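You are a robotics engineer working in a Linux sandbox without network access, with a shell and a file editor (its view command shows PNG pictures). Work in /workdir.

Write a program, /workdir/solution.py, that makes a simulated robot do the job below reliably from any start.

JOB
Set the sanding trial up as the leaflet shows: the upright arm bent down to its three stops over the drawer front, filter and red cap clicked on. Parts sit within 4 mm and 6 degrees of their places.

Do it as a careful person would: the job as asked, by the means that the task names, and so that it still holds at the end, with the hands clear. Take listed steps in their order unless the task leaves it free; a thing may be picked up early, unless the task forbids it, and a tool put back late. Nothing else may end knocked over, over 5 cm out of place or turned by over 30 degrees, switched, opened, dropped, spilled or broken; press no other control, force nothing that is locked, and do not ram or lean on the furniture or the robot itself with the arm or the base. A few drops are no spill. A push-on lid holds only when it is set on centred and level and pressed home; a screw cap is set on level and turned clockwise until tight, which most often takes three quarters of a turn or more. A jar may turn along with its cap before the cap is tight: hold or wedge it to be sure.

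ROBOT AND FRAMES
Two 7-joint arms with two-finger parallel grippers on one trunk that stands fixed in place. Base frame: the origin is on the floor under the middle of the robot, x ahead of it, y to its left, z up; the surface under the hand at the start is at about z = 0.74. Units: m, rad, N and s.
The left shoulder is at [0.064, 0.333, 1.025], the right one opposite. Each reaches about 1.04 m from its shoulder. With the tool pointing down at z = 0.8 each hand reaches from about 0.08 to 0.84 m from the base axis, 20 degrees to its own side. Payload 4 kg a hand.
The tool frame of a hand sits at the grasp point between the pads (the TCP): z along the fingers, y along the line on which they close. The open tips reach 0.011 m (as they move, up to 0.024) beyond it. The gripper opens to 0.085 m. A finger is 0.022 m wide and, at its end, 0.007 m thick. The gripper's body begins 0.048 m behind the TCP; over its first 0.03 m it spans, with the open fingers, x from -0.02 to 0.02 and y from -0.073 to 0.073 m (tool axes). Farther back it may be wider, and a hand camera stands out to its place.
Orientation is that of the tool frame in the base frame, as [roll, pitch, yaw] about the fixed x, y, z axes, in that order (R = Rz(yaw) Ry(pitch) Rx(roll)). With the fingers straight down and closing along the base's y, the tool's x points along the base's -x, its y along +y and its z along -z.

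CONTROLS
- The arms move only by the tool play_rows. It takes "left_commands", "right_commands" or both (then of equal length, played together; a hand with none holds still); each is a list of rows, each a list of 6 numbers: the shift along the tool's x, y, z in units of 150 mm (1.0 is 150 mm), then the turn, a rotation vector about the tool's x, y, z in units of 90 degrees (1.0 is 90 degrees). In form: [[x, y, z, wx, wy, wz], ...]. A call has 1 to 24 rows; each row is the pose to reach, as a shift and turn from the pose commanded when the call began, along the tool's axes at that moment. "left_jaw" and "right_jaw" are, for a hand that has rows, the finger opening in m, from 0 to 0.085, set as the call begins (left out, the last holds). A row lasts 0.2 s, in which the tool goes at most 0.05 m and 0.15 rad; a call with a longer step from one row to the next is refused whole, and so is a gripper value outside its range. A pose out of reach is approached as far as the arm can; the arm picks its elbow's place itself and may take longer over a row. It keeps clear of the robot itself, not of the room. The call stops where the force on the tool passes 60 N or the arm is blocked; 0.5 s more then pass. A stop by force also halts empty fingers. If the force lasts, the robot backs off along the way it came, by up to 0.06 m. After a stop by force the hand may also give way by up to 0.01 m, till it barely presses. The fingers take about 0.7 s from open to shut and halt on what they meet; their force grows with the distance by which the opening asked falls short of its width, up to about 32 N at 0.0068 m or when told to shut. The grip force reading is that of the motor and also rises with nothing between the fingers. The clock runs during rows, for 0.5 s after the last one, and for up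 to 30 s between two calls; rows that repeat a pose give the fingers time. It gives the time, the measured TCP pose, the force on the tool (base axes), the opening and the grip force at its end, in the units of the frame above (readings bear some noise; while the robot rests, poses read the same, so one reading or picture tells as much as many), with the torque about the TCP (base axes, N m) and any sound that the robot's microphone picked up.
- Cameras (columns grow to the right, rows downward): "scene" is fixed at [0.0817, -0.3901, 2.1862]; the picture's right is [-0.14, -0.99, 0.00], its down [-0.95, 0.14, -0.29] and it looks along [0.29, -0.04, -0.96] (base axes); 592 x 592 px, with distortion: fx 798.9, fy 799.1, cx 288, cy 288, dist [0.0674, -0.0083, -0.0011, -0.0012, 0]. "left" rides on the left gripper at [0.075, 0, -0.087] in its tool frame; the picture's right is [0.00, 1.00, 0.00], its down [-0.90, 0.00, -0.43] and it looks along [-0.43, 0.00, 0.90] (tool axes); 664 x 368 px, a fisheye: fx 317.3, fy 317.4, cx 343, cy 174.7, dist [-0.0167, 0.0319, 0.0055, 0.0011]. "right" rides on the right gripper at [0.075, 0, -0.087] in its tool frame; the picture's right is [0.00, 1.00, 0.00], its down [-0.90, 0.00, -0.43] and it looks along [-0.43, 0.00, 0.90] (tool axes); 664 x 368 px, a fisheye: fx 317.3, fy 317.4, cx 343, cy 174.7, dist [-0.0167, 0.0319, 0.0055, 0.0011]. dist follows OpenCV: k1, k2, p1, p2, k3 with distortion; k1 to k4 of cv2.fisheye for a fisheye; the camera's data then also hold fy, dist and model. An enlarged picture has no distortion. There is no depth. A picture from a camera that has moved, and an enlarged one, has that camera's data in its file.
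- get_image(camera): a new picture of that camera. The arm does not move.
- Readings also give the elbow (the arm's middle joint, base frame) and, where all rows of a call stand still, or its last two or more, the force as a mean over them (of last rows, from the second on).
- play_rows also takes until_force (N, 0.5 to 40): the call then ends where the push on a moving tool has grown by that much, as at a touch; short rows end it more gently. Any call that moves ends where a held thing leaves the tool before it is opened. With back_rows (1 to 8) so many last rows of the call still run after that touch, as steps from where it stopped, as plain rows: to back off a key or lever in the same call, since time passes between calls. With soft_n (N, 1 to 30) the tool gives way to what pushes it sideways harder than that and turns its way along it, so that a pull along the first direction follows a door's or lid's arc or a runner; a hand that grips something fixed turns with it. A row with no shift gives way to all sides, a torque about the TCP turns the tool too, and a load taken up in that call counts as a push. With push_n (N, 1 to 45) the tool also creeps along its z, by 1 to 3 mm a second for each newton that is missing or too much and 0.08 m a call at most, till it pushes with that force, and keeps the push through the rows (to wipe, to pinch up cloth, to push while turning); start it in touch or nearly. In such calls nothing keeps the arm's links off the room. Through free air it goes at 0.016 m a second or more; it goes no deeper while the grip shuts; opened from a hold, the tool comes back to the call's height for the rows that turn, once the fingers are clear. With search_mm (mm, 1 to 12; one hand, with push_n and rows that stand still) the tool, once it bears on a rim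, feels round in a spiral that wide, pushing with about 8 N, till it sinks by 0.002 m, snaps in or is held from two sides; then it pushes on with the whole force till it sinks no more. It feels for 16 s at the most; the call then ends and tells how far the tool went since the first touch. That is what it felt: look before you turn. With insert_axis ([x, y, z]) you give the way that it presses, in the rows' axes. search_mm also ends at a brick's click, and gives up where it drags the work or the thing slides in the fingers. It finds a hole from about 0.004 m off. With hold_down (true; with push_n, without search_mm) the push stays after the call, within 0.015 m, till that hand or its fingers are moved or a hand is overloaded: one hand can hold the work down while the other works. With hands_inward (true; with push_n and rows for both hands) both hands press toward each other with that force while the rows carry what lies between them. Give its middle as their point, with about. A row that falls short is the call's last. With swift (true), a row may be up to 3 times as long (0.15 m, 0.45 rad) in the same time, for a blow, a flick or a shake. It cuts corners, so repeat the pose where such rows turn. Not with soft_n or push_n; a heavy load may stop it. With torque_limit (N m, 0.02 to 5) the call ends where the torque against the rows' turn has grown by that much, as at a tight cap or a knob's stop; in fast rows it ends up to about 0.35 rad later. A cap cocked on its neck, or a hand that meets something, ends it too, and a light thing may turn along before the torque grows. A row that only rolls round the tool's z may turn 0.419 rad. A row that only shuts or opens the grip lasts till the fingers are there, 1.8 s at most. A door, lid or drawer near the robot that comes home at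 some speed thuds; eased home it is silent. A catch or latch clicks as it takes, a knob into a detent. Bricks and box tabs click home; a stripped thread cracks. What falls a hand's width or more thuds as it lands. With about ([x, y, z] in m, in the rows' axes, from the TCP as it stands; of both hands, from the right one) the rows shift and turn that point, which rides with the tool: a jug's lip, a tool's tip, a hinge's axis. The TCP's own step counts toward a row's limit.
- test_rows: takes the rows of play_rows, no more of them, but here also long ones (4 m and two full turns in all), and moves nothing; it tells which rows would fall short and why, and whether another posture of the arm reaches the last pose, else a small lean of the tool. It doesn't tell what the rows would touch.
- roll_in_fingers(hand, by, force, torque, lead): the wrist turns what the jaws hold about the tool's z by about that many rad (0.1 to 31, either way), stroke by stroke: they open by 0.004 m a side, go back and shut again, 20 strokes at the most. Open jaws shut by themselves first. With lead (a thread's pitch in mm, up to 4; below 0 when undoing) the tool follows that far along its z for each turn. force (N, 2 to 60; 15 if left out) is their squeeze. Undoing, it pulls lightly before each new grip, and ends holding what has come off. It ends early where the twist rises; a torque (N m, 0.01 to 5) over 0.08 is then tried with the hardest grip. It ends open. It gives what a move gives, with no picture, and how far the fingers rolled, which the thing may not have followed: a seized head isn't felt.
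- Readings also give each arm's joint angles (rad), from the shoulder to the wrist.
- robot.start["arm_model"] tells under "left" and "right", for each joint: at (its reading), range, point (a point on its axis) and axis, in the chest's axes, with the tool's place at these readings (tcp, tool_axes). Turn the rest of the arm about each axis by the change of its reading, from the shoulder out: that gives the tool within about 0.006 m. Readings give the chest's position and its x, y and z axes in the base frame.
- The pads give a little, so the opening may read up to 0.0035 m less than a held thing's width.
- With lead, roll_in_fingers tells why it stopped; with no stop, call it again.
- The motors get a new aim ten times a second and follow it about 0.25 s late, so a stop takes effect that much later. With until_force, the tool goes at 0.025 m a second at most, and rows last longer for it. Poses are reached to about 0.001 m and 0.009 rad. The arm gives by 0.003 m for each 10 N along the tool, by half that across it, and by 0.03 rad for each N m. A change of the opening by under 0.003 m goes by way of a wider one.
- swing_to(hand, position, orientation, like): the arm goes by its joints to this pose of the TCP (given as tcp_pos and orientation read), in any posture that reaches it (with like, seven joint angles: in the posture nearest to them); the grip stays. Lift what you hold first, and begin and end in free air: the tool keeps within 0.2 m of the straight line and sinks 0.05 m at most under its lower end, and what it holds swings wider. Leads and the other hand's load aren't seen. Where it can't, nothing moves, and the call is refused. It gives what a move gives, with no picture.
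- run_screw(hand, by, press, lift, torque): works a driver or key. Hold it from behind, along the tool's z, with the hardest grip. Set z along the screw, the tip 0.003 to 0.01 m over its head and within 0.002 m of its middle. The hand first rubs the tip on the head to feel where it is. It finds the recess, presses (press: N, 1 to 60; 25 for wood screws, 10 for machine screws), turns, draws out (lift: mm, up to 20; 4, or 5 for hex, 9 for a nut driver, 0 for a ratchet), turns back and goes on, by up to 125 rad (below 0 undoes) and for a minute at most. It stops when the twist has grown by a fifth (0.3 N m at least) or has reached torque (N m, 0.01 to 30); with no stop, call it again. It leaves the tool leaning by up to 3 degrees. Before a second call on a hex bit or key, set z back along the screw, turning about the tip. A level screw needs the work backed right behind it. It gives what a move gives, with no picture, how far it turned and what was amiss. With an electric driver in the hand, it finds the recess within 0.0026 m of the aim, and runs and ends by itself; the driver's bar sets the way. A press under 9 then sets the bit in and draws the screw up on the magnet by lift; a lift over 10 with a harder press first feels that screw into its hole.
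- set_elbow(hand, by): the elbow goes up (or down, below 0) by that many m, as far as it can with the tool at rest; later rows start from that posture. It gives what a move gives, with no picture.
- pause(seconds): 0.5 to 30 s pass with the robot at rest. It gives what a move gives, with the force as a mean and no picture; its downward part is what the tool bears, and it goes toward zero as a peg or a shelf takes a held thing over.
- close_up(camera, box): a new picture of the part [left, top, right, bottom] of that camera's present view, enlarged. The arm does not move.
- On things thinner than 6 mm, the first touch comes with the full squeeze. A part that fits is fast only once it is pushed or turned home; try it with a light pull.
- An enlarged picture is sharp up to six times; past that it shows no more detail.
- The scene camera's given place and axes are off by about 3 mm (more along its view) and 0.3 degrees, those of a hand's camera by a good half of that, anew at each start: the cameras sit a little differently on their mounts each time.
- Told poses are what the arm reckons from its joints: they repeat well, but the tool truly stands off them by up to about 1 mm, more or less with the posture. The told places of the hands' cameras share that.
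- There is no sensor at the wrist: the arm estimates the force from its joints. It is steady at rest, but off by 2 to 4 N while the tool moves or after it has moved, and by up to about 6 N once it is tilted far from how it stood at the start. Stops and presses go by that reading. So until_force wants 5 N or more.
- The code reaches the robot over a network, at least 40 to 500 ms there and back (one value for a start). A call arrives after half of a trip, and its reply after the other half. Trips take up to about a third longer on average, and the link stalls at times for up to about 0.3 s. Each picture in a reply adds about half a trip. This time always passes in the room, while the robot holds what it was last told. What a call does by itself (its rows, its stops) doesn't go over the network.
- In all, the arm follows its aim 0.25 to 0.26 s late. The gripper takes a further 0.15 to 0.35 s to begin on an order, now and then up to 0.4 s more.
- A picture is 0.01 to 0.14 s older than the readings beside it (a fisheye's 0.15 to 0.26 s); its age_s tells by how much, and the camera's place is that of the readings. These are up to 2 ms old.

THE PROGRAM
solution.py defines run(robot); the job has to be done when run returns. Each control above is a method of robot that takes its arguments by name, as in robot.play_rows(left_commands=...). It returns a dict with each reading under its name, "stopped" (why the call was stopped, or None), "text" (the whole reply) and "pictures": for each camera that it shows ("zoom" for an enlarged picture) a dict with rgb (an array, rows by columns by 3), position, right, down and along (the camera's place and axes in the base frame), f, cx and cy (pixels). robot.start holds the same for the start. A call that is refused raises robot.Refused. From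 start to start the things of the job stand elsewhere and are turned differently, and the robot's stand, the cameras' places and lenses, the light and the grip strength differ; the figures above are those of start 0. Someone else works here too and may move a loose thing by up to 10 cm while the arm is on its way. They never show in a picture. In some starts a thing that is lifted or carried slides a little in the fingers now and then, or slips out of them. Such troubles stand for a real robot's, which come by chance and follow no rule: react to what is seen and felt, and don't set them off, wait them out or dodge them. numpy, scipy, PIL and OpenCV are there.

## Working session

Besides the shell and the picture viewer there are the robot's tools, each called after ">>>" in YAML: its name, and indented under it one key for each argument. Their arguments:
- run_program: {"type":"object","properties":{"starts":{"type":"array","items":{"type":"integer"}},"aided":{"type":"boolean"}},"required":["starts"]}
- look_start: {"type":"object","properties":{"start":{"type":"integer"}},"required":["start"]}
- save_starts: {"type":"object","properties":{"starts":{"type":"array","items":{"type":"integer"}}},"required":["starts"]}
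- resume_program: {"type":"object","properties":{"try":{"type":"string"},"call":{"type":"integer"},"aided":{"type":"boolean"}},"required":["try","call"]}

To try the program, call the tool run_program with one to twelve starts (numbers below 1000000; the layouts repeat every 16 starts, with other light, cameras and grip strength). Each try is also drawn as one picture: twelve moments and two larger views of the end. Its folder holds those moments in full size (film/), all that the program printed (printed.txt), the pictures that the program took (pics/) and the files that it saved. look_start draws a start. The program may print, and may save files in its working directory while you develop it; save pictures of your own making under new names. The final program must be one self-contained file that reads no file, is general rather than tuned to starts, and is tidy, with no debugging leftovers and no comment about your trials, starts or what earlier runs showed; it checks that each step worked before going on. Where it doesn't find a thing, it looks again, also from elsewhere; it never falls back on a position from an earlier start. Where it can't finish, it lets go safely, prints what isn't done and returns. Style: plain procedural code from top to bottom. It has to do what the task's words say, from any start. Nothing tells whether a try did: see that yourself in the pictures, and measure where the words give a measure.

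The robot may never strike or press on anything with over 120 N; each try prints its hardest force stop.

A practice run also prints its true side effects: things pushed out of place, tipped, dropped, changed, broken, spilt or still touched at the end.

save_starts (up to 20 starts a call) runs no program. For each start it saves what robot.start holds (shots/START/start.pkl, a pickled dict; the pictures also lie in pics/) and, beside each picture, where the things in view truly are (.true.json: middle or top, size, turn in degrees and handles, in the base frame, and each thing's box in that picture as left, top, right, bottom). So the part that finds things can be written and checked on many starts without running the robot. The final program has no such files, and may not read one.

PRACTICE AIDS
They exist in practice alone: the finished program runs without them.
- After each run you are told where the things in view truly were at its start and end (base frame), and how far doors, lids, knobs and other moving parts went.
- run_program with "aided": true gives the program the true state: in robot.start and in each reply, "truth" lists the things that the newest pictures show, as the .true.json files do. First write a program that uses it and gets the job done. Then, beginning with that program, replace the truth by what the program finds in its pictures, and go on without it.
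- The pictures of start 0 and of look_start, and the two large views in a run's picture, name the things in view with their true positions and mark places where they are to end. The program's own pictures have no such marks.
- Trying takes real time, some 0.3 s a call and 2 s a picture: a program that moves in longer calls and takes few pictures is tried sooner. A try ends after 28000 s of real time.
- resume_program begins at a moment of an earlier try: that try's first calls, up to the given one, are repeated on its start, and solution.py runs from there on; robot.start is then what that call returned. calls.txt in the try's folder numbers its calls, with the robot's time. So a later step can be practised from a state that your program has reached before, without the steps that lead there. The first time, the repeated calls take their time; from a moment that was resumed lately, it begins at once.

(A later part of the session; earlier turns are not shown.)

```bash
cd /workdir && cat src/10_head.py src/15_kinds.py src/20_kin.py src/30_world.py
```

```text
"""Sets the sanding trial up as its leaflet shows.

Order of work: back fence, four bench dogs, drawer front, the model arm bent to its three
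stops, dust filter, two ring weights, keeper cap.

Poses are 4 x 4 matrices in the base frame. Fixed measures of the kit are given in the bed's
frame: origin on the floor under the middle of the bed, x toward the model arm, y toward the
leaflet, z up. A part's own frame has z pointing up when the part is in its place.
"""
from types import SimpleNamespace

import cv2
import numpy as np
from scipy.optimize import least_squares
from scipy.sparse.csgraph import dijkstra
from scipy.spatial.transform import Rotation

HANDS = ("left", "right")
X, Y, Z = np.eye(3)
DEG = np.pi / 180

TABLE_Z, BOARD_Z, BLOCK_Z, BED_Z = 0.740, 0.752, 0.766, 0.770
TABLE_CORNER = (-0.405, -0.200)
FENCE_HOLES = np.array([[-0.095, 0.008, BED_Z], [0.005, 0.008, BED_Z]])
DOG_HOLES = np.array([[0.039, -0.030, BED_Z], [-0.129, -0.030, BED_Z],
                      [0.005, -0.068, BED_Z], [-0.095, -0.068, BED_Z]])
BED_HOLES = np.vstack([FENCE_HOLES, DOG_HOLES])
BLOCK_HOLES = np.array([[0.195, -0.100, BLOCK_Z], [0.240, -0.100, BLOCK_Z], [0.195, -0.055, BLOCK_Z],
                        [0.240, -0.055, BLOCK_Z], [-0.290, -0.050, BLOCK_Z], [-0.290, 0.050, BLOCK_Z]])
NEST = np.array([-0.045, -0.030, BED_Z])

# The model arm: its lowest pivot, the lengths of its two links and its three stops; the foot of
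# the filter's port and of the post in the head's frame, and their lengths.
SHOULDER = np.array([0.122, 0.0, 0.802])
LINKS = (0.145, 0.125)
STOPS = np.array([20, 90, 70]) * DEG
PORT, PORT_LENGTH = np.array([0.055, 0.0, 0.060]), 0.012
POST, POST_LENGTH = np.array([0.0, 0.0, -0.024]), 0.037

# All that lies on the bench stays under LOW_Z; hands and their loads travel above HOVER_Z.
LOW_Z, HOVER_Z = 0.805, 0.835

# What the program knows about the robot and the bench.
S = SimpleNamespace()


class Trouble(Exception):
    """An attempt at a step did not work out."""


class Stuck(Trouble):
    """There is no point in another attempt."""


# ---------------------------------------------------------------- poses

def frame(place=(0, 0, 0), axes=np.eye(3)):
    pose = np.eye(4)
    pose[:3, :3], pose[:3, 3] = axes, place
    return pose


def turn(vector):
    return frame(axes=Rotation.from_rotvec(vector).as_matrix())


def apply(pose, points):
    return np.asarray(points) @ pose[:3, :3].T + pose[:3, 3]


def shifted(pose, by):
    return frame(by) @ pose


def unit(vectors):
    return vectors / (np.linalg.norm(vectors, axis=-1, keepdims=True) + 1e-12)


def turn_between(first, second):
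    """Rotation vector, in the first pose's axes, that leads to the second pose."""
    return Rotation.from_matrix(first[:3, :3].T @ second[:3, :3]).as_rotvec()


def between(first, second, share):
    pose = first @ turn(share * turn_between(first, second))
    pose[:3, 3] += share * (second[:3, 3] - first[:3, 3])
    return pose


def tool_axes(yaw, pitch=0.0):
    """Fingers down with the camera on the side of yaw; a positive pitch raises the camera."""
    return turn(Z * yaw) @ turn(X * np.pi) @ turn(Y * pitch)


def on_bed(*points):
    return apply(S.bed, np.squeeze(points))


def in_bed(points):
    return apply(np.linalg.inv(S.bed), points)


def tip_reach(opening):
    """How far the finger tips stand out beyond the TCP."""
    return np.sqrt(0.0571 ** 2 - (opening / 2 - 0.0049) ** 2) - 0.0328


# ---------------------------------------------------------------- the loose parts

def circle(radius, count=24, z=0.0):
    angles = np.arange(count) * 2 * np.pi / count
    return np.column_stack([radius * np.cos(angles), radius * np.sin(angles), np.full(count, z)])


def turned(*profile):
    """Corner points of a round body with these (radius, height) steps."""
    return np.vstack([circle(radius, 36, z) for radius, z in profile])


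def squared(*profile):
    """Corner points of a square body with these (half length, half width, height) steps."""
    return np.array([(a * x, b * y, z) for x, y, z in profile for a in (-1, 1) for b in (-1, 1)])


PIN = turned((0.004, 0), (0.004, -0.012), (0.0023, -0.014))

# For each kind of part:
#   length (0 if round), width, height: its body's measures
#   looks: how it may show from above, as (colour, height of that patch, least and most square mm)
#   pieces, colour: convex pieces whose outlines are fitted, and their colour
#   marks: the pins or the hole on its underside
#   waist: the range of heights at which the fingers may pinch it
#   slide: how far above its seat it is let go, to slide home between its guides
KINDS = {kind.name: kind for kind in (
    SimpleNamespace(name="fence", count=1, length=0.14, width=0.016, height=0.014,
                    looks=[("orange", 0.757, 1100, 4500)], colour="orange",
                    pieces=[squared((0.07, 0.008, 0), (0.07, 0.008, 0.0116), (0.0678, 0.0056, 0.014))],
                    marks=[PIN + X * 0.05, PIN - X * 0.05], waist=(0.001, 0.012), slide=0.003, clicks=False),
    SimpleNamespace(name="dog", count=4, length=0, width=0.016, height=0.014,
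                    looks=[("orange", 0.756, 70, 800)], colour="orange",
                    pieces=[turned((0.008, 0), (0.008, 0.011), (0.0057, 0.014))],
                    marks=[PIN], waist=(0, 0.011), slide=0.005, clicks=False),
    SimpleNamespace(name="drawer front", count=1, length=0.15, width=0.058, height=0.018,
                    looks=[("cream", 0.766, 4500, 13000)], colour="white",
                    pieces=[squared((0.075, 0.029, 0.018))],
                    marks=[], waist=(0.004, 0.018), slide=0.006, clicks=False),
    SimpleNamespace(name="filter", count=1, length=0, width=0.031, height=0.05,
                    looks=[("black", 0.795, 200, 2200), ("cream", 0.765, 450, 1400)], colour="black",
                    pieces=[turned((0.015, 0.0445), (0.015, 0.05)), turned((0.0155, 0), (0.0155, 0.011))],
                    marks=[], waist=(0.03, 0.05), slide=0, clicks=True),
    SimpleNamespace(name="ring", count=2, length=0, width=0.036, height=0.012,
                    looks=[("gold", 0.754, 300, 3000)], colour="gold",
                    pieces=[turned((0.018, 0.0003), (0.018, 0.0117))],
                    marks=[], waist=(0, 0.012), slide=0.002, clicks=False),
    SimpleNamespace(name="cap", count=1, length=0, width=0.018, height=0.018,
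                    looks=[("red", 0.759, 90, 900)], colour="red",
                    pieces=[turned((0.0089, 0), (0.0089, 0.015), (0.0056, 0.018))],
                    marks=[turned((0.0046, 0))], waist=(0, 0.015), slide=0, clicks=True))}
ON_BED, ON_HEAD = ("fence", "dog", "drawer front"), ("filter", "ring", "cap")


def middle(part):
    return apply(part.pose, Z * part.kind.height / 2)


def eye_catcher(kind, pose):
    """The point of the part, in its own frame, at which it seems to lie when seen from above."""
    return Z * (kind.height / 2 + (kind.pieces[0][:, 2].mean() - kind.height / 2) * pose[2, 2])


def corners(kind):
    """Points all over a part, pins included."""
    body = np.vstack(kind.pieces + [kind.pieces[0] * [1, 1, 0]])
    if kind.length:
        body = np.vstack([body * [share, 1, 1] for share in np.linspace(0, 1, 6)])
    return np.vstack([body[::1 if kind.length else 3]] + [mark[::6] for mark in kind.marks])


def parts_of(kind, placed):
    return [part for part in S.parts if part.kind is kind and part.placed == placed]


def forget(part):
    S.parts = [one for one in S.parts if one is not part]


# ---------------------------------------------------------------- the robot's arms

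def joints(hand):
    return np.array(S.reading[hand + "_joint angles"])


def tool(hand):
    axes = Rotation.from_euler("xyz", S.reading[hand + "_orientation"]).as_matrix()
    return frame(S.reading[hand + "_tcp_pos"], axes)


def other(hand):
    return HANDS[1 - HANDS.index(hand)]


def read_arm(hand):
    model = S.reading["arm_model"][hand]
    chest = frame(S.reading["chest position"], np.array(S.reading["chest axes"]).T)
    return SimpleNamespace(at=np.array(model["at"]), limits=np.array(model["range"]),
                           points=apply(chest, model["point"]),
                           axes=unit(np.array(model["axis"]) @ chest[:3, :3].T),
                           tool=chest @ frame(model["tcp"], np.array(model["tool_axes"]).T))


def chain(hand, postures):
    """Tool poses, joint points and joint axes for an array of postures."""
    arm = S.arms[hand]
    count = len(postures)
    axes, shift = np.tile(np.eye(3), (count, 1, 1)), np.zeros((count, 3))
    points, directions = [], []
    for point, axis, angle in zip(arm.points, arm.axes, (postures - arm.at).T):
        points.append(axes @ point + shift)
        directions.append(axes @ axis)
        skew = np.cross(np.eye(3), axis)
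        angle = angle[:, None, None]
        axes = axes @ (np.eye(3) + np.sin(angle) * skew + (1 - np.cos(angle)) * (skew @ skew))
        shift = points[-1] - axes @ point
    poses = np.tile(np.eye(4), (count, 1, 1))
    poses[:, :3, :3], poses[:, :3, 3] = axes, shift
    return poses @ arm.tool, np.stack(points, 1), np.stack(directions, 1)


def follow(hand, postures, goals, steps=4):
    """The postures that reach the goal poses with the least joint motion, and which got there."""
    for step in range(steps + 1):
        poses, points, axes = chain(hand, postures)
        twist = Rotation.from_matrix(goals[:, :3, :3] @ poses[:, :3, :3].transpose(0, 2, 1)).as_rotvec()
        miss = np.hstack([goals[:, :3, 3] - poses[:, :3, 3], twist])
        if step == steps:
            return postures, np.linalg.norm(miss, axis=1) < 0.002
        rates = np.concatenate([np.cross(axes, poses[:, None, :3, 3] - points), axes], 2)
        square = rates.transpose(0, 2, 1) @ rates + 1e-4 * np.eye(6)
        change = (rates @ np.linalg.solve(square, miss[..., None]))[..., 0]
        postures = postures + change / np.maximum(1, np.abs(change).max(1, keepdims=True) / 0.4)


def limit_room(hand, postures):
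    low, high = S.arms[hand].limits.T
    return np.minimum(postures - low, high - postures).min(-1)


def zyz_angles(axes, sign):
    return np.stack([np.arctan2(sign * axes[:, 1, 2], sign * axes[:, 0, 2]),
                     sign * np.arccos(np.clip(axes[:, 2, 2], -1, 1)),
                     np.arctan2(sign * axes[:, 2, 1], -sign * axes[:, 2, 0])], 1)


def wrist_lines(hand, goals):
    """The lines from the shoulder to the wrist for these tool poses, and the two links' lengths."""
    points = S.arms[hand].points
    wrists = goals[:, :3, 3] - np.linalg.norm(S.arms[hand].tool[:3, 3] - points[5]) * goals[:, :3, 2]
    return (wrists - np.append(points[0, :2], points[1, 2]),
            np.linalg.norm(points[3] - points[1]), np.linalg.norm(points[5] - points[3]))


def spare_reach(hand, goals):
    line, upper, fore = wrist_lines(hand, goals)
    return upper + fore - np.linalg.norm(line, axis=1)


def postures_for(hand, goals):
    """Postures with a raised elbow that reach the goals: (index of the goal, posture, swivel)."""
    line, upper, fore = wrist_lines(hand, goals)
    span = np.linalg.norm(line, axis=1)
    index, swivel = np.meshgrid(np.flatnonzero((span > 0.23) & (span < upper + fore - 0.004)),
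                                np.arange(-60, 61, 15) * DEG)
    index, swivel = index.ravel(), swivel.ravel()
    if not len(index):
        return index, np.zeros((0, 7)), swivel
    line, span = line[index], span[index, None]
    side = unit(np.cross(Z, line))
    hinge = np.cos(swivel)[:, None] * side + np.sin(swivel)[:, None] * np.cross(unit(line), side)
    lead = (upper ** 2 + span ** 2 - fore ** 2) / (2 * upper * span)
    first = lead * unit(line) + np.sqrt(1 - lead ** 2) * np.cross(unit(line), hinge)
    second = unit(line - upper * first)
    bend = np.arccos(np.clip((first * second).sum(1, keepdims=True), -1, 1))
    at_shoulder = np.stack([np.cross(hinge, first), hinge, first], 2)
    at_wrist = np.stack([np.cross(hinge, second), hinge, second], 1) @ (goals[index, :3, :3] * [-1, -1, 1])
    sense = np.sign(S.arms[hand].axes[0, 2])
    seeds = np.vstack([np.hstack([zyz_angles(at_shoulder, a), bend, zyz_angles(at_wrist, b)])
                       for a in (1, -1) for b in (1, -1)]) * [sense, 1, -sense, 1, -sense, 1, -sense]
    index, swivel = np.tile(index, 4), np.tile(swivel, 4)
    keep = (limit_room(hand, seeds) > 0.03) & (np.abs(seeds[:, 2]) < 2.3)
    index, seeds, swivel = index[keep], seeds[keep], swivel[keep]
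    if not len(index):
        return index, seeds, swivel
    postures, reached = follow(hand, seeds, goals[index], 3)
    return index[reached], postures[reached], swivel[reached]


def hand_balls(opening):
    """Spheres (x, y, z, radius) that enclose the gripper, in the tool frame."""
    tip, half = tip_reach(opening), opening / 2
    balls = [(0.075, 0, -0.104, 0.028), (0.045, 0, -0.118, 0.020), (-0.042, 0, -0.091, 0.022),
             (-0.042, 0, -0.110, 0.022), (0, 0, -0.070, 0.030), (0, 0, -0.108, 0.047),
             (0, 0, -0.150, 0.050), (0, 0, -0.195, 0.050), (0.055, 0, -0.149, 0.024)]
    for side in (-1, 1):
        balls += [(x, side * (half + 0.0037), tip - 0.0037, 0.0037) for x in (-0.0075, 0, 0.0075)]
        balls += [(x, side * (half + y), tip, 0) for x in (-0.011, 0.011) for y in (0, 0.007)]
        balls += [(x, side * (half + 0.0065), tip - back, 0.0065)
                  for x in (-0.005, 0.005) for back in (0.013, 0.023, 0.033)]
        balls += [(x, side * (half + 0.016), tip - 0.047, 0.014) for x in (-0.007, 0.007)]
        balls += [(0, side * (half / 2 + 0.035), tip / 2 - 0.058, 0.021), (0, side * 0.055, -0.073, 0.023),
                  (0, side * (half / 2 + 0.012), -0.045, 0.022), (0.056, side * 0.030, -0.149, 0.025)]
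    return np.array(balls)


ARM_RADII = np.array([0.062, 0.066, 0.072, 0.088, 0.072, 0.062, 0.060, 0.068, 0.080, 0.064])


def arm_balls(poses, points):
    """Centres of the spheres that enclose the upper arm, the forearm and the wrist."""
    shoulder, elbow, wrist = points[:, 1], points[:, 3], points[:, 5]
    return np.stack([shoulder + share * (elbow - shoulder) for share in (0.45, 0.65, 0.83, 1)]
                    + [elbow + share * (wrist - elbow) for share in (0.2, 0.4, 0.6, 0.8, 1)]
                    + [wrist + 0.06 * poses[:, :3, 2]], 1)


# ---------------------------------------------------------------- what is in the way

def solid(pose, half, radius=0.0):
    """A box with these half sizes, grown by the radius in its x-y plane (so also a cylinder)."""
    return np.concatenate([np.linalg.inv(pose)[:3].ravel(), half, [radius]])


def bed_box(x, y, z):
    low, high = np.array([x, y, z]).T
    return solid(S.bed @ frame((low + high) / 2), (high - low) / 2)


def distances(points, solids):
    """Distance from each point to each solid; the solids make the last axis."""
    solids = np.asarray(solids, np.float32)
    poses = solids[:, :12].reshape(-1, 3, 4)
    flat = points.reshape(-1, 3).astype(np.float32)
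    x, y, z = (np.maximum(np.abs(flat @ poses[:, i, :3].T + poses[:, i, 3]) - solids[:, 12 + i], 0)
               for i in range(3))
    across = np.maximum(np.sqrt(x * x + y * y) - solids[:, 15], 0)
    return np.sqrt(across * across + z * z).reshape(points.shape[:-1] + (len(solids),))


def link_frames(angles):
    """Frames of the model arm's upper arm, forearm and head: at the pivot, z along the link."""
    upper = S.bed @ frame(SHOULDER) @ turn(-Y * angles[0])
    fore = upper @ frame(Z * LINKS[0]) @ turn(-Y * angles[1])
    return upper, fore, fore @ frame(Z * LINKS[1]) @ turn(-Y * angles[2]) @ frame(Y * NEST[1])


def link_solids(angles):
    """The solids of the model arm, as one list for each of its three links."""
    upper, fore, head = link_frames(angles)
    across = turn(X * np.pi / 2)
    return ([solid(upper @ frame([0, 0.021, 0.073]), [0, 0, 0.06], 0.019),
             solid(upper @ frame([0, 0.042, LINKS[0]]) @ across, [0, 0, 0.047], 0.025)],
            [solid(fore @ frame([0, 0.065, 0.063]), [0, 0, 0.05], 0.017),
             solid(fore @ frame([0, 0.065, LINKS[1]]) @ across, [0, 0, 0.023], 0.023),
             solid(fore @ frame([0, 0.018, LINKS[1]]) @ across, [0, 0, 0.026], 0.013)],
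            [solid(head @ across, [0, 0, 0.026], 0.021),
             solid(head @ frame(Z * 0.043), [0, 0, 0.032], 0.026),
             solid(head @ frame(Z * 0.087), [0.04, 0.025, 0.013]),
             solid(head @ frame([0.045, 0, 0.066]), [0.028, 0.014, 0.006]),
             solid(head @ frame(PORT - Z * PORT_LENGTH / 2), [0, 0, PORT_LENGTH / 2], 0.009),
             solid(head @ frame(POST + Z * 0.003), [0, 0, 0.003], 0.016),
             solid(head @ frame(POST - Z * POST_LENGTH / 2), [0, 0, POST_LENGTH / 2], 0.004)])


def part_solid(part):
    kind, low = part.kind, corners(part.kind)[:, 2].min()
    pose, half = part.pose @ frame(Z * (kind.height + low) / 2), (kind.height - low) / 2
    if kind.length:
        return solid(pose, [kind.length / 2, kind.width / 2, half])
    return solid(pose, [0, 0, half], kind.width / 2)


def leaflet_solids():
    return [solid(pose @ turn(-X * 30 * DEG) @ frame([0, 0.03, 0.145]), [0.215, 0.032, 0.165]) for pose in S.leaflets]


def fixed_solids():
    """The bench and what stands on it for good. Until the bed is found, all that lies low."""
    if S.bed is None:
        return [solid(frame([1.3, 0, 0.6]), [1.1, 2, 0.58])]
    return [bed_box((-0.6, 1.6), (-0.22, 0.8), (0.6, TABLE_Z)),
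            bed_box((-0.315, 0.265), (-0.13, 0.13), (0.7, BOARD_Z)),
            bed_box((-0.15, 0.15), (-0.1, 0.1), (0.7, BED_Z)),
            bed_box((0.177, 0.258), (-0.118, -0.037), (0.7, BLOCK_Z)),
            bed_box((-0.303, -0.277), (-0.08, 0.08), (0.7, BLOCK_Z)),
            bed_box((0.095, 0.149), (-0.004, 0.094), (0.7, 0.828)),
            bed_box((0.36, 1.2), (0.06, 0.5), (0.7, 0.775)),
            bed_box((0.28, 0.5), (0.32, 0.5), (0.7, 0.80)),
            bed_box((0.55, 1.4), (0.33, 0.8), (0.7, 1.03)),
            bed_box((-2, 2), (0.6, 0.9), (0, 2)),
            solid(S.rail, [0.023, 0.1, 0.009])] + leaflet_solids()


def scene_solids(skip=()):
    """Everything on the bench, but for the parts to skip."""
    if S.bed is None:
        return fixed_solids()
    parts = [part_solid(part) for part in S.parts if not any(part is one for one in skip)]
    return fixed_solids() + sum(link_solids(S.bend), []) + parts


def airspace_solids(skip=()):
    """What to keep clear of in free flight: also the layer in which unseen things may lie."""
    return scene_solids(skip) + ([] if S.bed is None else [bed_box((-0.6, 1.6), (-0.22, 0.8), (0.6, LOW_Z))])


def body_solids(hand, posture=None):
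    """The robot's trunk, the scene camera, and the other arm in the given posture or as it stands."""
    solids = [solid(frame([0, 0, 0.68]), [0.16, 0.48, 0.05]), solid(frame([-0.065, 0, 1.0]), [0, 0, 0.3], 0.05),
              solid(frame([-0.05, 0, 1.5]), [0.085, 0.095, 0.13])]
    solids += [solid(frame(np.append(S.arms[one].points[0, :2], 0.88)), [0, 0, 0.19], 0.065) for one in HANDS]
    solids += [solid(frame(S.lenses["scene"].pose[:3, 3]), [0, 0, 0.06], 0.06)]
    poses, points, _ = chain(other(hand), (joints(other(hand)) if posture is None else posture)[None])
    solids += [solid(frame(centre), [0, 0, radius], radius + 0.01)
               for centre, radius in zip(arm_balls(poses, points)[0], ARM_RADII)]
    return solids + [solid(poses[0] @ frame([0.01, 0, -0.09]), [0, 0, 0.13], 0.095)]


def hand_gaps(poses, balls, solids):
    """Least gap between the hand and each solid, for each tool pose."""
    centres = balls[:, :3] @ poses[..., :3, :3].swapaxes(-1, -2) + poses[..., None, :3, 3]
    return (distances(centres, solids) - balls[:, 3:]).min(-2)


def arm_gaps(hand, postures, solids):
    """Least gap between the arm's links and each solid; the last is from upper arm to gripper."""
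    poses, points, _ = chain(hand, postures)
    centres = arm_balls(poses, points)
    gripper = poses[:, :3, 3] - 0.08 * poses[:, :3, 2]
    return np.column_stack([(distances(centres, solids) - ARM_RADII[:, None]).min(1),
                            np.linalg.norm(centres[:, :3] - gripper[:, None], axis=2).min(1) - 0.18])


def load_balls(part):
    """Points of a held part, as small spheres in the tool frame."""
    if part is None:
        return np.zeros((0, 4))
    points = apply(part.in_hand, corners(part.kind))
    return np.column_stack([points, np.full(len(points), 0.002)])
```

```bash
cd /workdir && cat src/40_motion.py src/50_cam.py
```

```text
# ---------------------------------------------------------------- moving

def note(reply):
    S.reading.update(reply)
    S.clicked |= any(word in reply.get("heard", "") for word in ("snap", "click"))
    return reply


def opening_of(hand):
    return S.reading[hand + "_opening"]


def glide(hand, goals, step=0.04, jaw=None, rest=0, **options):
    """Move the tool along straight lines through the goal poses."""
    start = last = tool(hand)
    poses = []
    for goal in np.reshape(goals, (-1, 4, 4)):
        size = max(np.linalg.norm(goal[:3, 3] - last[:3, 3]) / step, np.linalg.norm(turn_between(last, goal)) / 0.12)
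        count = max(1, int(np.ceil(size)))
        poses += [between(last, goal, (i + 1) / count) for i in range(count)]
        last = goal
    poses += [last] * rest
    if jaw is not None:
        options[hand + "_jaw"] = float(np.clip(jaw, 0, 0.085))
    while True:
        rows = [np.append((pose[:3, 3] - start[:3, 3]) @ start[:3, :3] / 0.15,
                          turn_between(start, pose) / (np.pi / 2)).tolist() for pose in poses[:24]]
        reply = note(S.robot.play_rows(**{hand + "_commands": rows}, **options))
        start, poses = poses[:24][-1], poses[24:]
        if reply["stopped"] or not poses:
            return reply


def set_jaw(hand, opening):
    return note(S.robot.play_rows(**{hand + "_commands": [[0] * 6], hand + "_jaw": float(opening)}))


def settle(hand, goal, step=0.04):
    """Glide to the pose through free air and take out what error is left."""
    for _ in range(3):
        if glide(hand, goal, step)["stopped"]:
            raise Trouble("the hand met something on its way")
        error = np.linalg.norm(tool(hand)[:3, 3] - goal[:3, 3])
        if error < 0.0008 and np.linalg.norm(turn_between(tool(hand), goal)) < 0.012:
            return
    if error > 0.003:
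        raise Trouble("the hand did not reach its pose")


JOINT_WEIGHTS = np.array([1.0, 1.0, 0.7, 0.8, 0.6, 0.7, 0.5])


def free_gaps(hand, postures, solids):
    """Least gap between the whole arm, with what it holds, and each solid."""
    balls = np.vstack([hand_balls(opening_of(hand)), load_balls(S.held[hand])])
    gaps = arm_gaps(hand, postures, solids)
    gaps[:, :-1] = np.minimum(gaps[:, :-1], hand_gaps(chain(hand, postures)[0], balls, solids))
    return gaps


def waypoints(hand, ends, spread):
    """Random postures round the line between the two ends. With a load there are also low ones
    over the middle of the bench, and ones that lean past the foot of the model arm."""
    shares = np.repeat([0, 0, 0.25, 0.5, 0.5, 0.75, 1, 1], 24 if S.held[hand] is None else 64)[:, None]
    seeds = ends[0] + shares * (ends[1] - ends[0]) + spread * S.random.normal(size=(len(shares), 7))
    goals = chain(hand, seeds)[0]
    for i, goal in enumerate(goals):
        if S.held[hand] is None or i % 4 == 0:
            goal[:3, 3] += [*S.random.normal(0, 0.11, 2), S.random.uniform(0, 0.6) ** 2]
        elif i % 8 == 1:
            along = np.clip(in_bed(goal[:3, 3])[0], -0.25, 0.3)
            goal[:3, 3] = on_bed([along, 0, 0.87] + S.random.uniform([-0.08, -0.05, 0], [0.08, 0.1, 0.08]))
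        else:
            goal[:] = turn(S.bed[:3, 0] * S.random.uniform(0.1, 0.7)) @ turn(Z * S.random.normal(0, 0.5)) @ goal
            goal[:3, 3] = on_bed([SHOULDER[0], 0, 0.86] + S.random.uniform([-0.1, -0.13, 0], [0.1, -0.04, 0.04]))
    return np.vstack([follow(hand, seeds, goals, 5)[0], S.parked[hand]])


def exposure(poses):
    """A weight for carrying a part in these tool poses: the higher it is and the nearer to the
    table's edge, the worse it would be to lose it."""
    x, y, z = in_bed(poses[:, :3, 3]).T
    room, fall = np.minimum(x - TABLE_CORNER[0], y - TABLE_CORNER[1]), np.maximum(z - TABLE_Z, 0.05)
    return 6 * fall + 25 * np.exp(-np.maximum(room, 0) / (0.35 * fall))


def step_costs(hand, nodes, solids, margin):
    """The cost of going straight from one posture to another; zero where that is plainly blocked."""
    first, second = np.triu_indices(len(nodes), 1)
    lengths = np.linalg.norm((nodes[first] - nodes[second]) * JOINT_WEIGHTS, axis=1) + 0.3
    weights = np.zeros(len(first))
    core = np.array([(0, 0, 0.01, 0.01), (0.075, 0, -0.104, 0.028), (0, 0, -0.108, 0.047), (0, 0, -0.195, 0.05),
                     (0, 0, -0.29, 0.064)])
    for share in (0.5, 0.3, 0.7, 0.1, 0.9):
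        poses = chain(hand, nodes[first] + share * (nodes[second] - nodes[first]))[0]
        weights += 1 if S.held[hand] is None else exposure(poses)
        free = hand_gaps(poses, core, solids).min(1) > np.where(first < 2, 0, margin)
        first, second, lengths, weights = first[free], second[free], lengths[free], weights[free]
    costs = np.zeros((len(nodes), len(nodes)))
    costs[first, second] = lengths * weights
    return costs + costs.T


def find_route(hand, goal, solids, margin):
    """Postures from the present one to the goal, joined by clear straight lines in joint space."""
    ends = np.array([joints(hand), goal])
    end_gaps = free_gaps(hand, ends, solids)

    def clear(nodes, first, second):
        sweep = np.abs(nodes[first] - nodes[second]) @ [0.8, 0.8, 0.6, 0.6, 0.35, 0.35, 0.12]
        shares = np.linspace(0, 1, int(sweep / 0.025) + 3)[:, None]
        needed = margin
        for node, away in ((first, shares * sweep), (second, (1 - shares) * sweep)):
            if node < 2:
                needed = np.minimum(needed, end_gaps[node] - 0.002 + 0.08 * away)
        return (free_gaps(hand, nodes[first] + shares * (nodes[second] - nodes[first]), solids) > needed).all()

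    if (S.held[hand] is None or exposure(chain(hand, np.linspace(*ends, 9))[0]).mean() < 3) and clear(ends, 0, 1):
        return ends
    for spread in (0.0, 0.25, 0.6):
        nodes = waypoints(hand, ends, spread)
        roomy = (limit_room(hand, nodes) > 0.05) & (nodes[:, 3] > 0.4)
        nodes = np.vstack([ends, nodes[roomy & (free_gaps(hand, nodes, solids).min(1) > margin)]])
        costs, checked = step_costs(hand, nodes, solids, margin), set()
        for _ in range(600):
            before = dijkstra(costs, indices=1, return_predecessors=True)[1]
            if before[0] < 0:
                break
            route = [0]
            while route[-1] != 1:
                route.append(before[route[-1]])
            for edge in zip(route, route[1:]):
                if edge not in checked and not clear(nodes, *edge):
                    costs[edge] = costs[edge[::-1]] = 0
                    break
                checked.add(edge)
            else:
                return nodes[route]
    return None


def swing(hand, start, goal):
    """Go straight in joint space, in pieces short enough for the tool to stay near its chord."""
    poses = chain(hand, np.linspace(start, goal, 9))[0]
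    places = poses[:, :3, 3]
    bow = np.linalg.norm(places - np.linspace(places[0], places[-1], 9), axis=1).max()
    if bow > 0.1 or places[:, 2].min() < min(places[0, 2], places[-1, 2]) - 0.025:
        swing(hand, start, (start + goal) / 2)
        swing(hand, (start + goal) / 2, goal)
        return
    try:
        reply = note(S.robot.swing_to(hand=hand, position=places[-1].tolist(), like=goal.tolist(),
                                      orientation=Rotation.from_matrix(poses[-1, :3, :3]).as_euler("xyz").tolist()))
    except S.robot.Refused:
        reply = glide(hand, poses[1:], 0.03)
    if reply["stopped"] or np.linalg.norm(tool(hand)[:3, 3] - places[-1]) > 0.01:
        raise Trouble(f"a swing fell short ({reply['stopped']})")


def travel(hand, goal):
    """Bring the arm to this posture through free air, with the other arm out of the way."""
    if S.busy not in (None, hand):
        park(S.busy)
    S.busy = hand
    solids = airspace_solids([S.held[hand]]) + body_solids(hand)
    for margin in (0.025, 0.012):
        route = find_route(hand, goal, solids, margin)
        if route is not None:
            for posture in route[1:]:
                swing(hand, joints(hand), posture)
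            return
    raise Trouble("there is no clear way for the arm")


def parking_posture(hand):
    """A posture with the hand high up and to its own side."""
    side = np.sign(S.arms[hand].points[0, 1])
    goals = np.array([shifted(tool_axes(side * 55 * DEG), [0.22, side * 0.58, 1.24])])
    _, postures, swivel = postures_for(hand, goals)
    return postures[np.argmin(np.abs(swivel) + np.abs(postures[:, [2, 4, 6]]).sum(1))]


def park(hand):
    if np.abs(joints(hand) - S.parked[hand])[[1, 3, 5]].max() > 0.1 or S.busy == hand:
        S.busy = None
        travel(hand, S.parked[hand])
    S.busy = None


def crowding(gaps, least=0.0015):
    """The cost of passing near solids, which make the last axis."""
    return np.where(gaps.min(-1) > least, 3 * (np.clip(1 - gaps / 0.007, 0, 1) ** 2).sum(-1), np.inf)


def choose(options, balls, solids, hands, least=0.0015, at_first=()):
    """Pick the cheapest option that an arm can carry out. An option has a cost and a path of tool
    poses, which is entered from free air and then followed along straight lines; further solids
    may count at its first pose only. Returns the option with its hand, its first posture and its
    whole cost filled in, or None."""
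    if not options:
        return None
    paths = np.array([option.path for option in options])
    gaps = hand_gaps(paths, balls, solids)
    costs = np.array([option.cost for option in options]) + crowding(gaps.min(1), least)
    fit = np.flatnonzero(np.isfinite(costs) & (gaps[:, [0, -1]].min((1, 2)) > 0.01))
    fit = fit[np.argsort(costs[fit])]
    best = None
    for first in range(0, len(fit), 48):
        batch = fit[first:first + 48]
        if best is not None and costs[batch[0]] > best.total - 1.0:
            break
        for hand in hands:
            found = cheapest_posture(hand, paths[batch], costs[batch], solids, at_first)
            if found is not None and (best is None or found[0] < best.total):
                best = SimpleNamespace(**vars(options[batch[found[1]]]), hand=hand, total=found[0], posture=found[2])
    return best


def cheapest_posture(hand, paths, costs, solids, at_first):
    index, postures, swivel = postures_for(hand, paths[:, 0])
    if not len(index):
        return None
    tracks, sound = [postures], np.ones(len(index), bool)
    for step in range(1, paths.shape[1]):
        postures, reached = follow(hand, postures, paths[index, step], 3)
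        sound &= reached & (np.abs(postures - tracks[-1]).max(1) < 0.6)
        tracks.append(postures)
    tracks = np.stack(tracks, 1)
    room = limit_room(hand, tracks).min(1)
    totals = (costs[index] + 0.45 * np.linalg.norm((tracks[:, 0] - joints(hand)) * JOINT_WEIGHTS, axis=1)
              + 0.7 * swivel ** 2 + 5 * np.maximum(0.35 - room, 0) + 3 * np.maximum(0.7 - tracks[:, :, 3].min(1), 0)
              + 1.0 * (S.busy not in (None, hand)) + np.clip(1.2 - 3 * tracks[:, :, 5].min(1), 0, 1.5))
    order = np.flatnonzero(sound & (room > 0.08) & (tracks[:, :, 3].min(1) > 0.25))
    order = order[np.argsort(totals[order])]
    around = solids + body_solids(hand, S.parked[other(hand)])
    best = None
    for first in range(0, len(order), 60):
        batch = order[first:first + 60]
        if best is not None and totals[batch[0]] > best[0]:
            break
        gaps = arm_gaps(hand, tracks[batch].reshape(-1, 7), around).reshape(len(batch), -1).min(1)
        if at_first:
            gaps = np.minimum(gaps, arm_gaps(hand, tracks[batch, 0], at_first).min(1))
        worth = np.where(gaps > 0.008, totals[batch] + 30 * np.maximum(0.04 - gaps, 0), np.inf)
        pick = np.argmin(worth)
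        if np.isfinite(worth[pick]) and (best is None or worth[pick] < best[0]):
            best = worth[pick], index[batch[pick]], tracks[batch[pick], 0]
    return best


# ---------------------------------------------------------------- cameras

def as_view(picture, name):
    """A picture with its camera's pose (x right, y down, z along) and its lens."""
    axes = np.column_stack([picture["right"], picture["down"], picture["along"]])
    told = frame(picture["position"], Rotation.from_matrix(axes).as_matrix())
    return SimpleNamespace(name=name, rgb=np.asarray(picture["rgb"]), told=told, pose=told @ S.mounts[name],
                           focal=np.array([picture["f"], picture.get("fy", picture["f"])]),
                           centre=np.array([picture["cx"], picture["cy"]]),
                           model=picture.get("model"), dist=picture.get("dist"), maps={})


def project(view, points):
    local = (np.asarray(points) - view.pose[:3, 3]) @ view.pose[:3, :3]
    flat, depth = local[..., :2], local[..., 2:]
    if view.model == "fisheye":
        angle = np.arctan2(np.linalg.norm(flat, axis=-1, keepdims=True), depth)
        flat = unit(flat) * angle * np.polyval([*view.dist[::-1], 1], angle ** 2)
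    else:
        flat = flat / np.maximum(depth, 1e-3)
    if view.model == "radial":
        k1, k2, p1, p2, k3 = view.dist
        square = np.minimum((flat ** 2).sum(-1, keepdims=True), 1)
        flat = flat * (np.polyval([k3, k2, k1, 1], square) + 2 * (flat @ [p2, p1])[..., None]) + square * [p2, p1]
    return flat * view.focal + view.centre


def rays(view, pixels):
    flat = (np.asarray(pixels, float) - view.centre) / view.focal
    if view.model is None:
        return unit(np.concatenate([flat, np.ones_like(flat[..., :1])], -1)) @ view.pose[:3, :3].T
    guess = flat
    for _ in range(6):
        size = np.linalg.norm(guess, axis=-1, keepdims=True)
        angle = size if view.model == "fisheye" else np.arctan(size)
        along = np.concatenate([unit(guess) * np.sin(angle), np.cos(angle)], -1) @ view.pose[:3, :3].T
        guess = guess + flat - (project(view, view.pose[:3, 3] + along) - view.centre) / view.focal
    return along


def at_height(view, pixels, height):
    along = rays(view, pixels)
    return view.pose[:3, 3] + along * (height - view.pose[2, 3]) / np.minimum(along[..., 2:], -1e-3)


def inside(view, pixels, border=0):
    size = np.array(view.rgb.shape[1::-1])
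    return ((pixels >= border) & (pixels <= size - 1 - border)).all(-1)


def sample(view, image, points):
    """The image's values where the points appear; the points make a two-dimensional array."""
    return cv2.remap(image, project(view, points).astype(np.float32), None, cv2.INTER_LINEAR)


def snapshot(name):
    return as_view(S.robot.get_image(camera=name)["pictures"][name], name)


def camera_pose(hand):
    return tool(hand) @ S.lens_place[hand] @ S.mounts[hand]


def close_up(hand, points, margin):
    """An enlarged picture of the points, with a margin in metres round them."""
    lens = SimpleNamespace(**{**vars(S.lenses[hand]), "pose": camera_pose(hand)})
    points = np.reshape(points, (-1, 3))
    pixels = project(lens, (points[:, None] + margin * np.vstack([np.eye(3), -np.eye(3)])).reshape(-1, 3))
    size = np.array(lens.rgb.shape[1::-1])
    middle, half = (pixels.min(0) + pixels.max(0)) / 2, max(np.ptp(pixels, axis=0).max() / 2, 50)
    box = np.append(np.clip(middle - half, 0, size - 20), np.clip(middle + half, 20, size))
    return as_view(S.robot.close_up(camera=hand, box=box.tolist())["pictures"]["zoom"], hand)


def grey(view):
    return cv2.cvtColor(view.rgb, cv2.COLOR_RGB2GRAY).astype(np.float32)


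def grid(x, y, z, step):
    """Points on a level rectangle, as an array of rows."""
    columns, rows = np.meshgrid(np.arange(*x, step), np.arange(*y, step))
    return np.dstack([columns, rows, np.full_like(rows, z)])


def hidden(origin, points, solids, near=0.015):
    """Whether a solid stands between the origin and each point."""
    points = np.reshape(points, (-1, 3))
    back = origin - points
    lengths = np.linalg.norm(back, axis=1)[:, None, None]
    steps = near + (np.minimum(lengths, 0.55) - near) * np.linspace(0, 1, 45)[:, None] ** 1.5
    return distances(points[:, None] + steps * unit(back)[:, None], solids).min((1, 2)) < 0.003


# ---------------------------------------------------------------- finding the bed

def dark_spots(view, points):
    """Places among the grid of points (1 mm apart) that look like a hole in an even surface."""
    flat = np.log(sample(view, grey(view), points) + 5)
    rim = np.stack([np.roll(flat, np.round(offset[:2]).astype(int), (0, 1)) for offset in circle(9, 12)])
    depth = np.partition(rim, 1, axis=0)[1] - cv2.GaussianBlur(flat, (0, 0), 1.8)
    peaks = (depth > 0.16) & (depth == cv2.dilate(depth, np.ones((13, 13)))) & (rim.std(0) < 0.5 * depth)
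    return points[peaks][np.argsort(-depth[peaks])[:250]]


def yellowness(view):
    rgb = cv2.GaussianBlur(view.rgb.astype(np.float32), (0, 0), 1) + 5
    return np.log(rgb[..., 0] / rgb[..., 2])


def match_bed(view):
    """The bed's pose from the pattern of holes in this picture, and the number of holes that agree."""
    spots = dark_spots(view, grid((0.15, 0.95), (-0.95, 0.95), BED_Z, 0.001))
    spots = spots[:, 0] + 1j * spots[:, 1]
    holes = np.vstack([BED_HOLES, BLOCK_HOLES]) @ [1, 1j, 0]
    colour = yellowness(view)
    on, off = grid((-0.13, 0.06), (-0.085, 0.06), BED_Z, 0.02), grid((-0.28, 0.1), (-0.122, -0.115), BOARD_Z, 0.02)
    best = None, 0
    for a, b in ((0, 1), (2, 3), (4, 5), (0, 4), (1, 5), (0, 2), (1, 3), (3, 4), (2, 5), (0, 5), (1, 4)):
        spans = spots - spots[:, None]
        for i, j in zip(*np.nonzero(np.abs(np.abs(spans) - abs(holes[b] - holes[a])) < 0.004)):
            spin = np.exp(1j * np.angle(spans[i, j] / (holes[b] - holes[a])))
            misses = np.abs(spots - (spots[i] + (holes[:, None] - holes[a]) * spin))
            found = misses.min(1) < np.repeat([0.005, 0.011], 6)
            if found[:6].sum() < 4 or found.sum() <= max(best[1], 4):
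                continue
            seen, known = spots[misses.argmin(1)][found], holes[found]
            spin = np.exp(1j * np.angle(np.vdot(known - known.mean(), seen - seen.mean())))
            origin = seen.mean() - spin * known.mean()
            bed = frame([origin.real, origin.imag, 0]) @ turn(Z * np.angle(spin))
            contrast = np.median(sample(view, colour, apply(bed, off))) - np.median(sample(view, colour, apply(bed, on)))
            if contrast > 0.15 and bed[:3, 3] @ bed[:3, 1] > 0:
                best = bed, found.sum()
    return best
```

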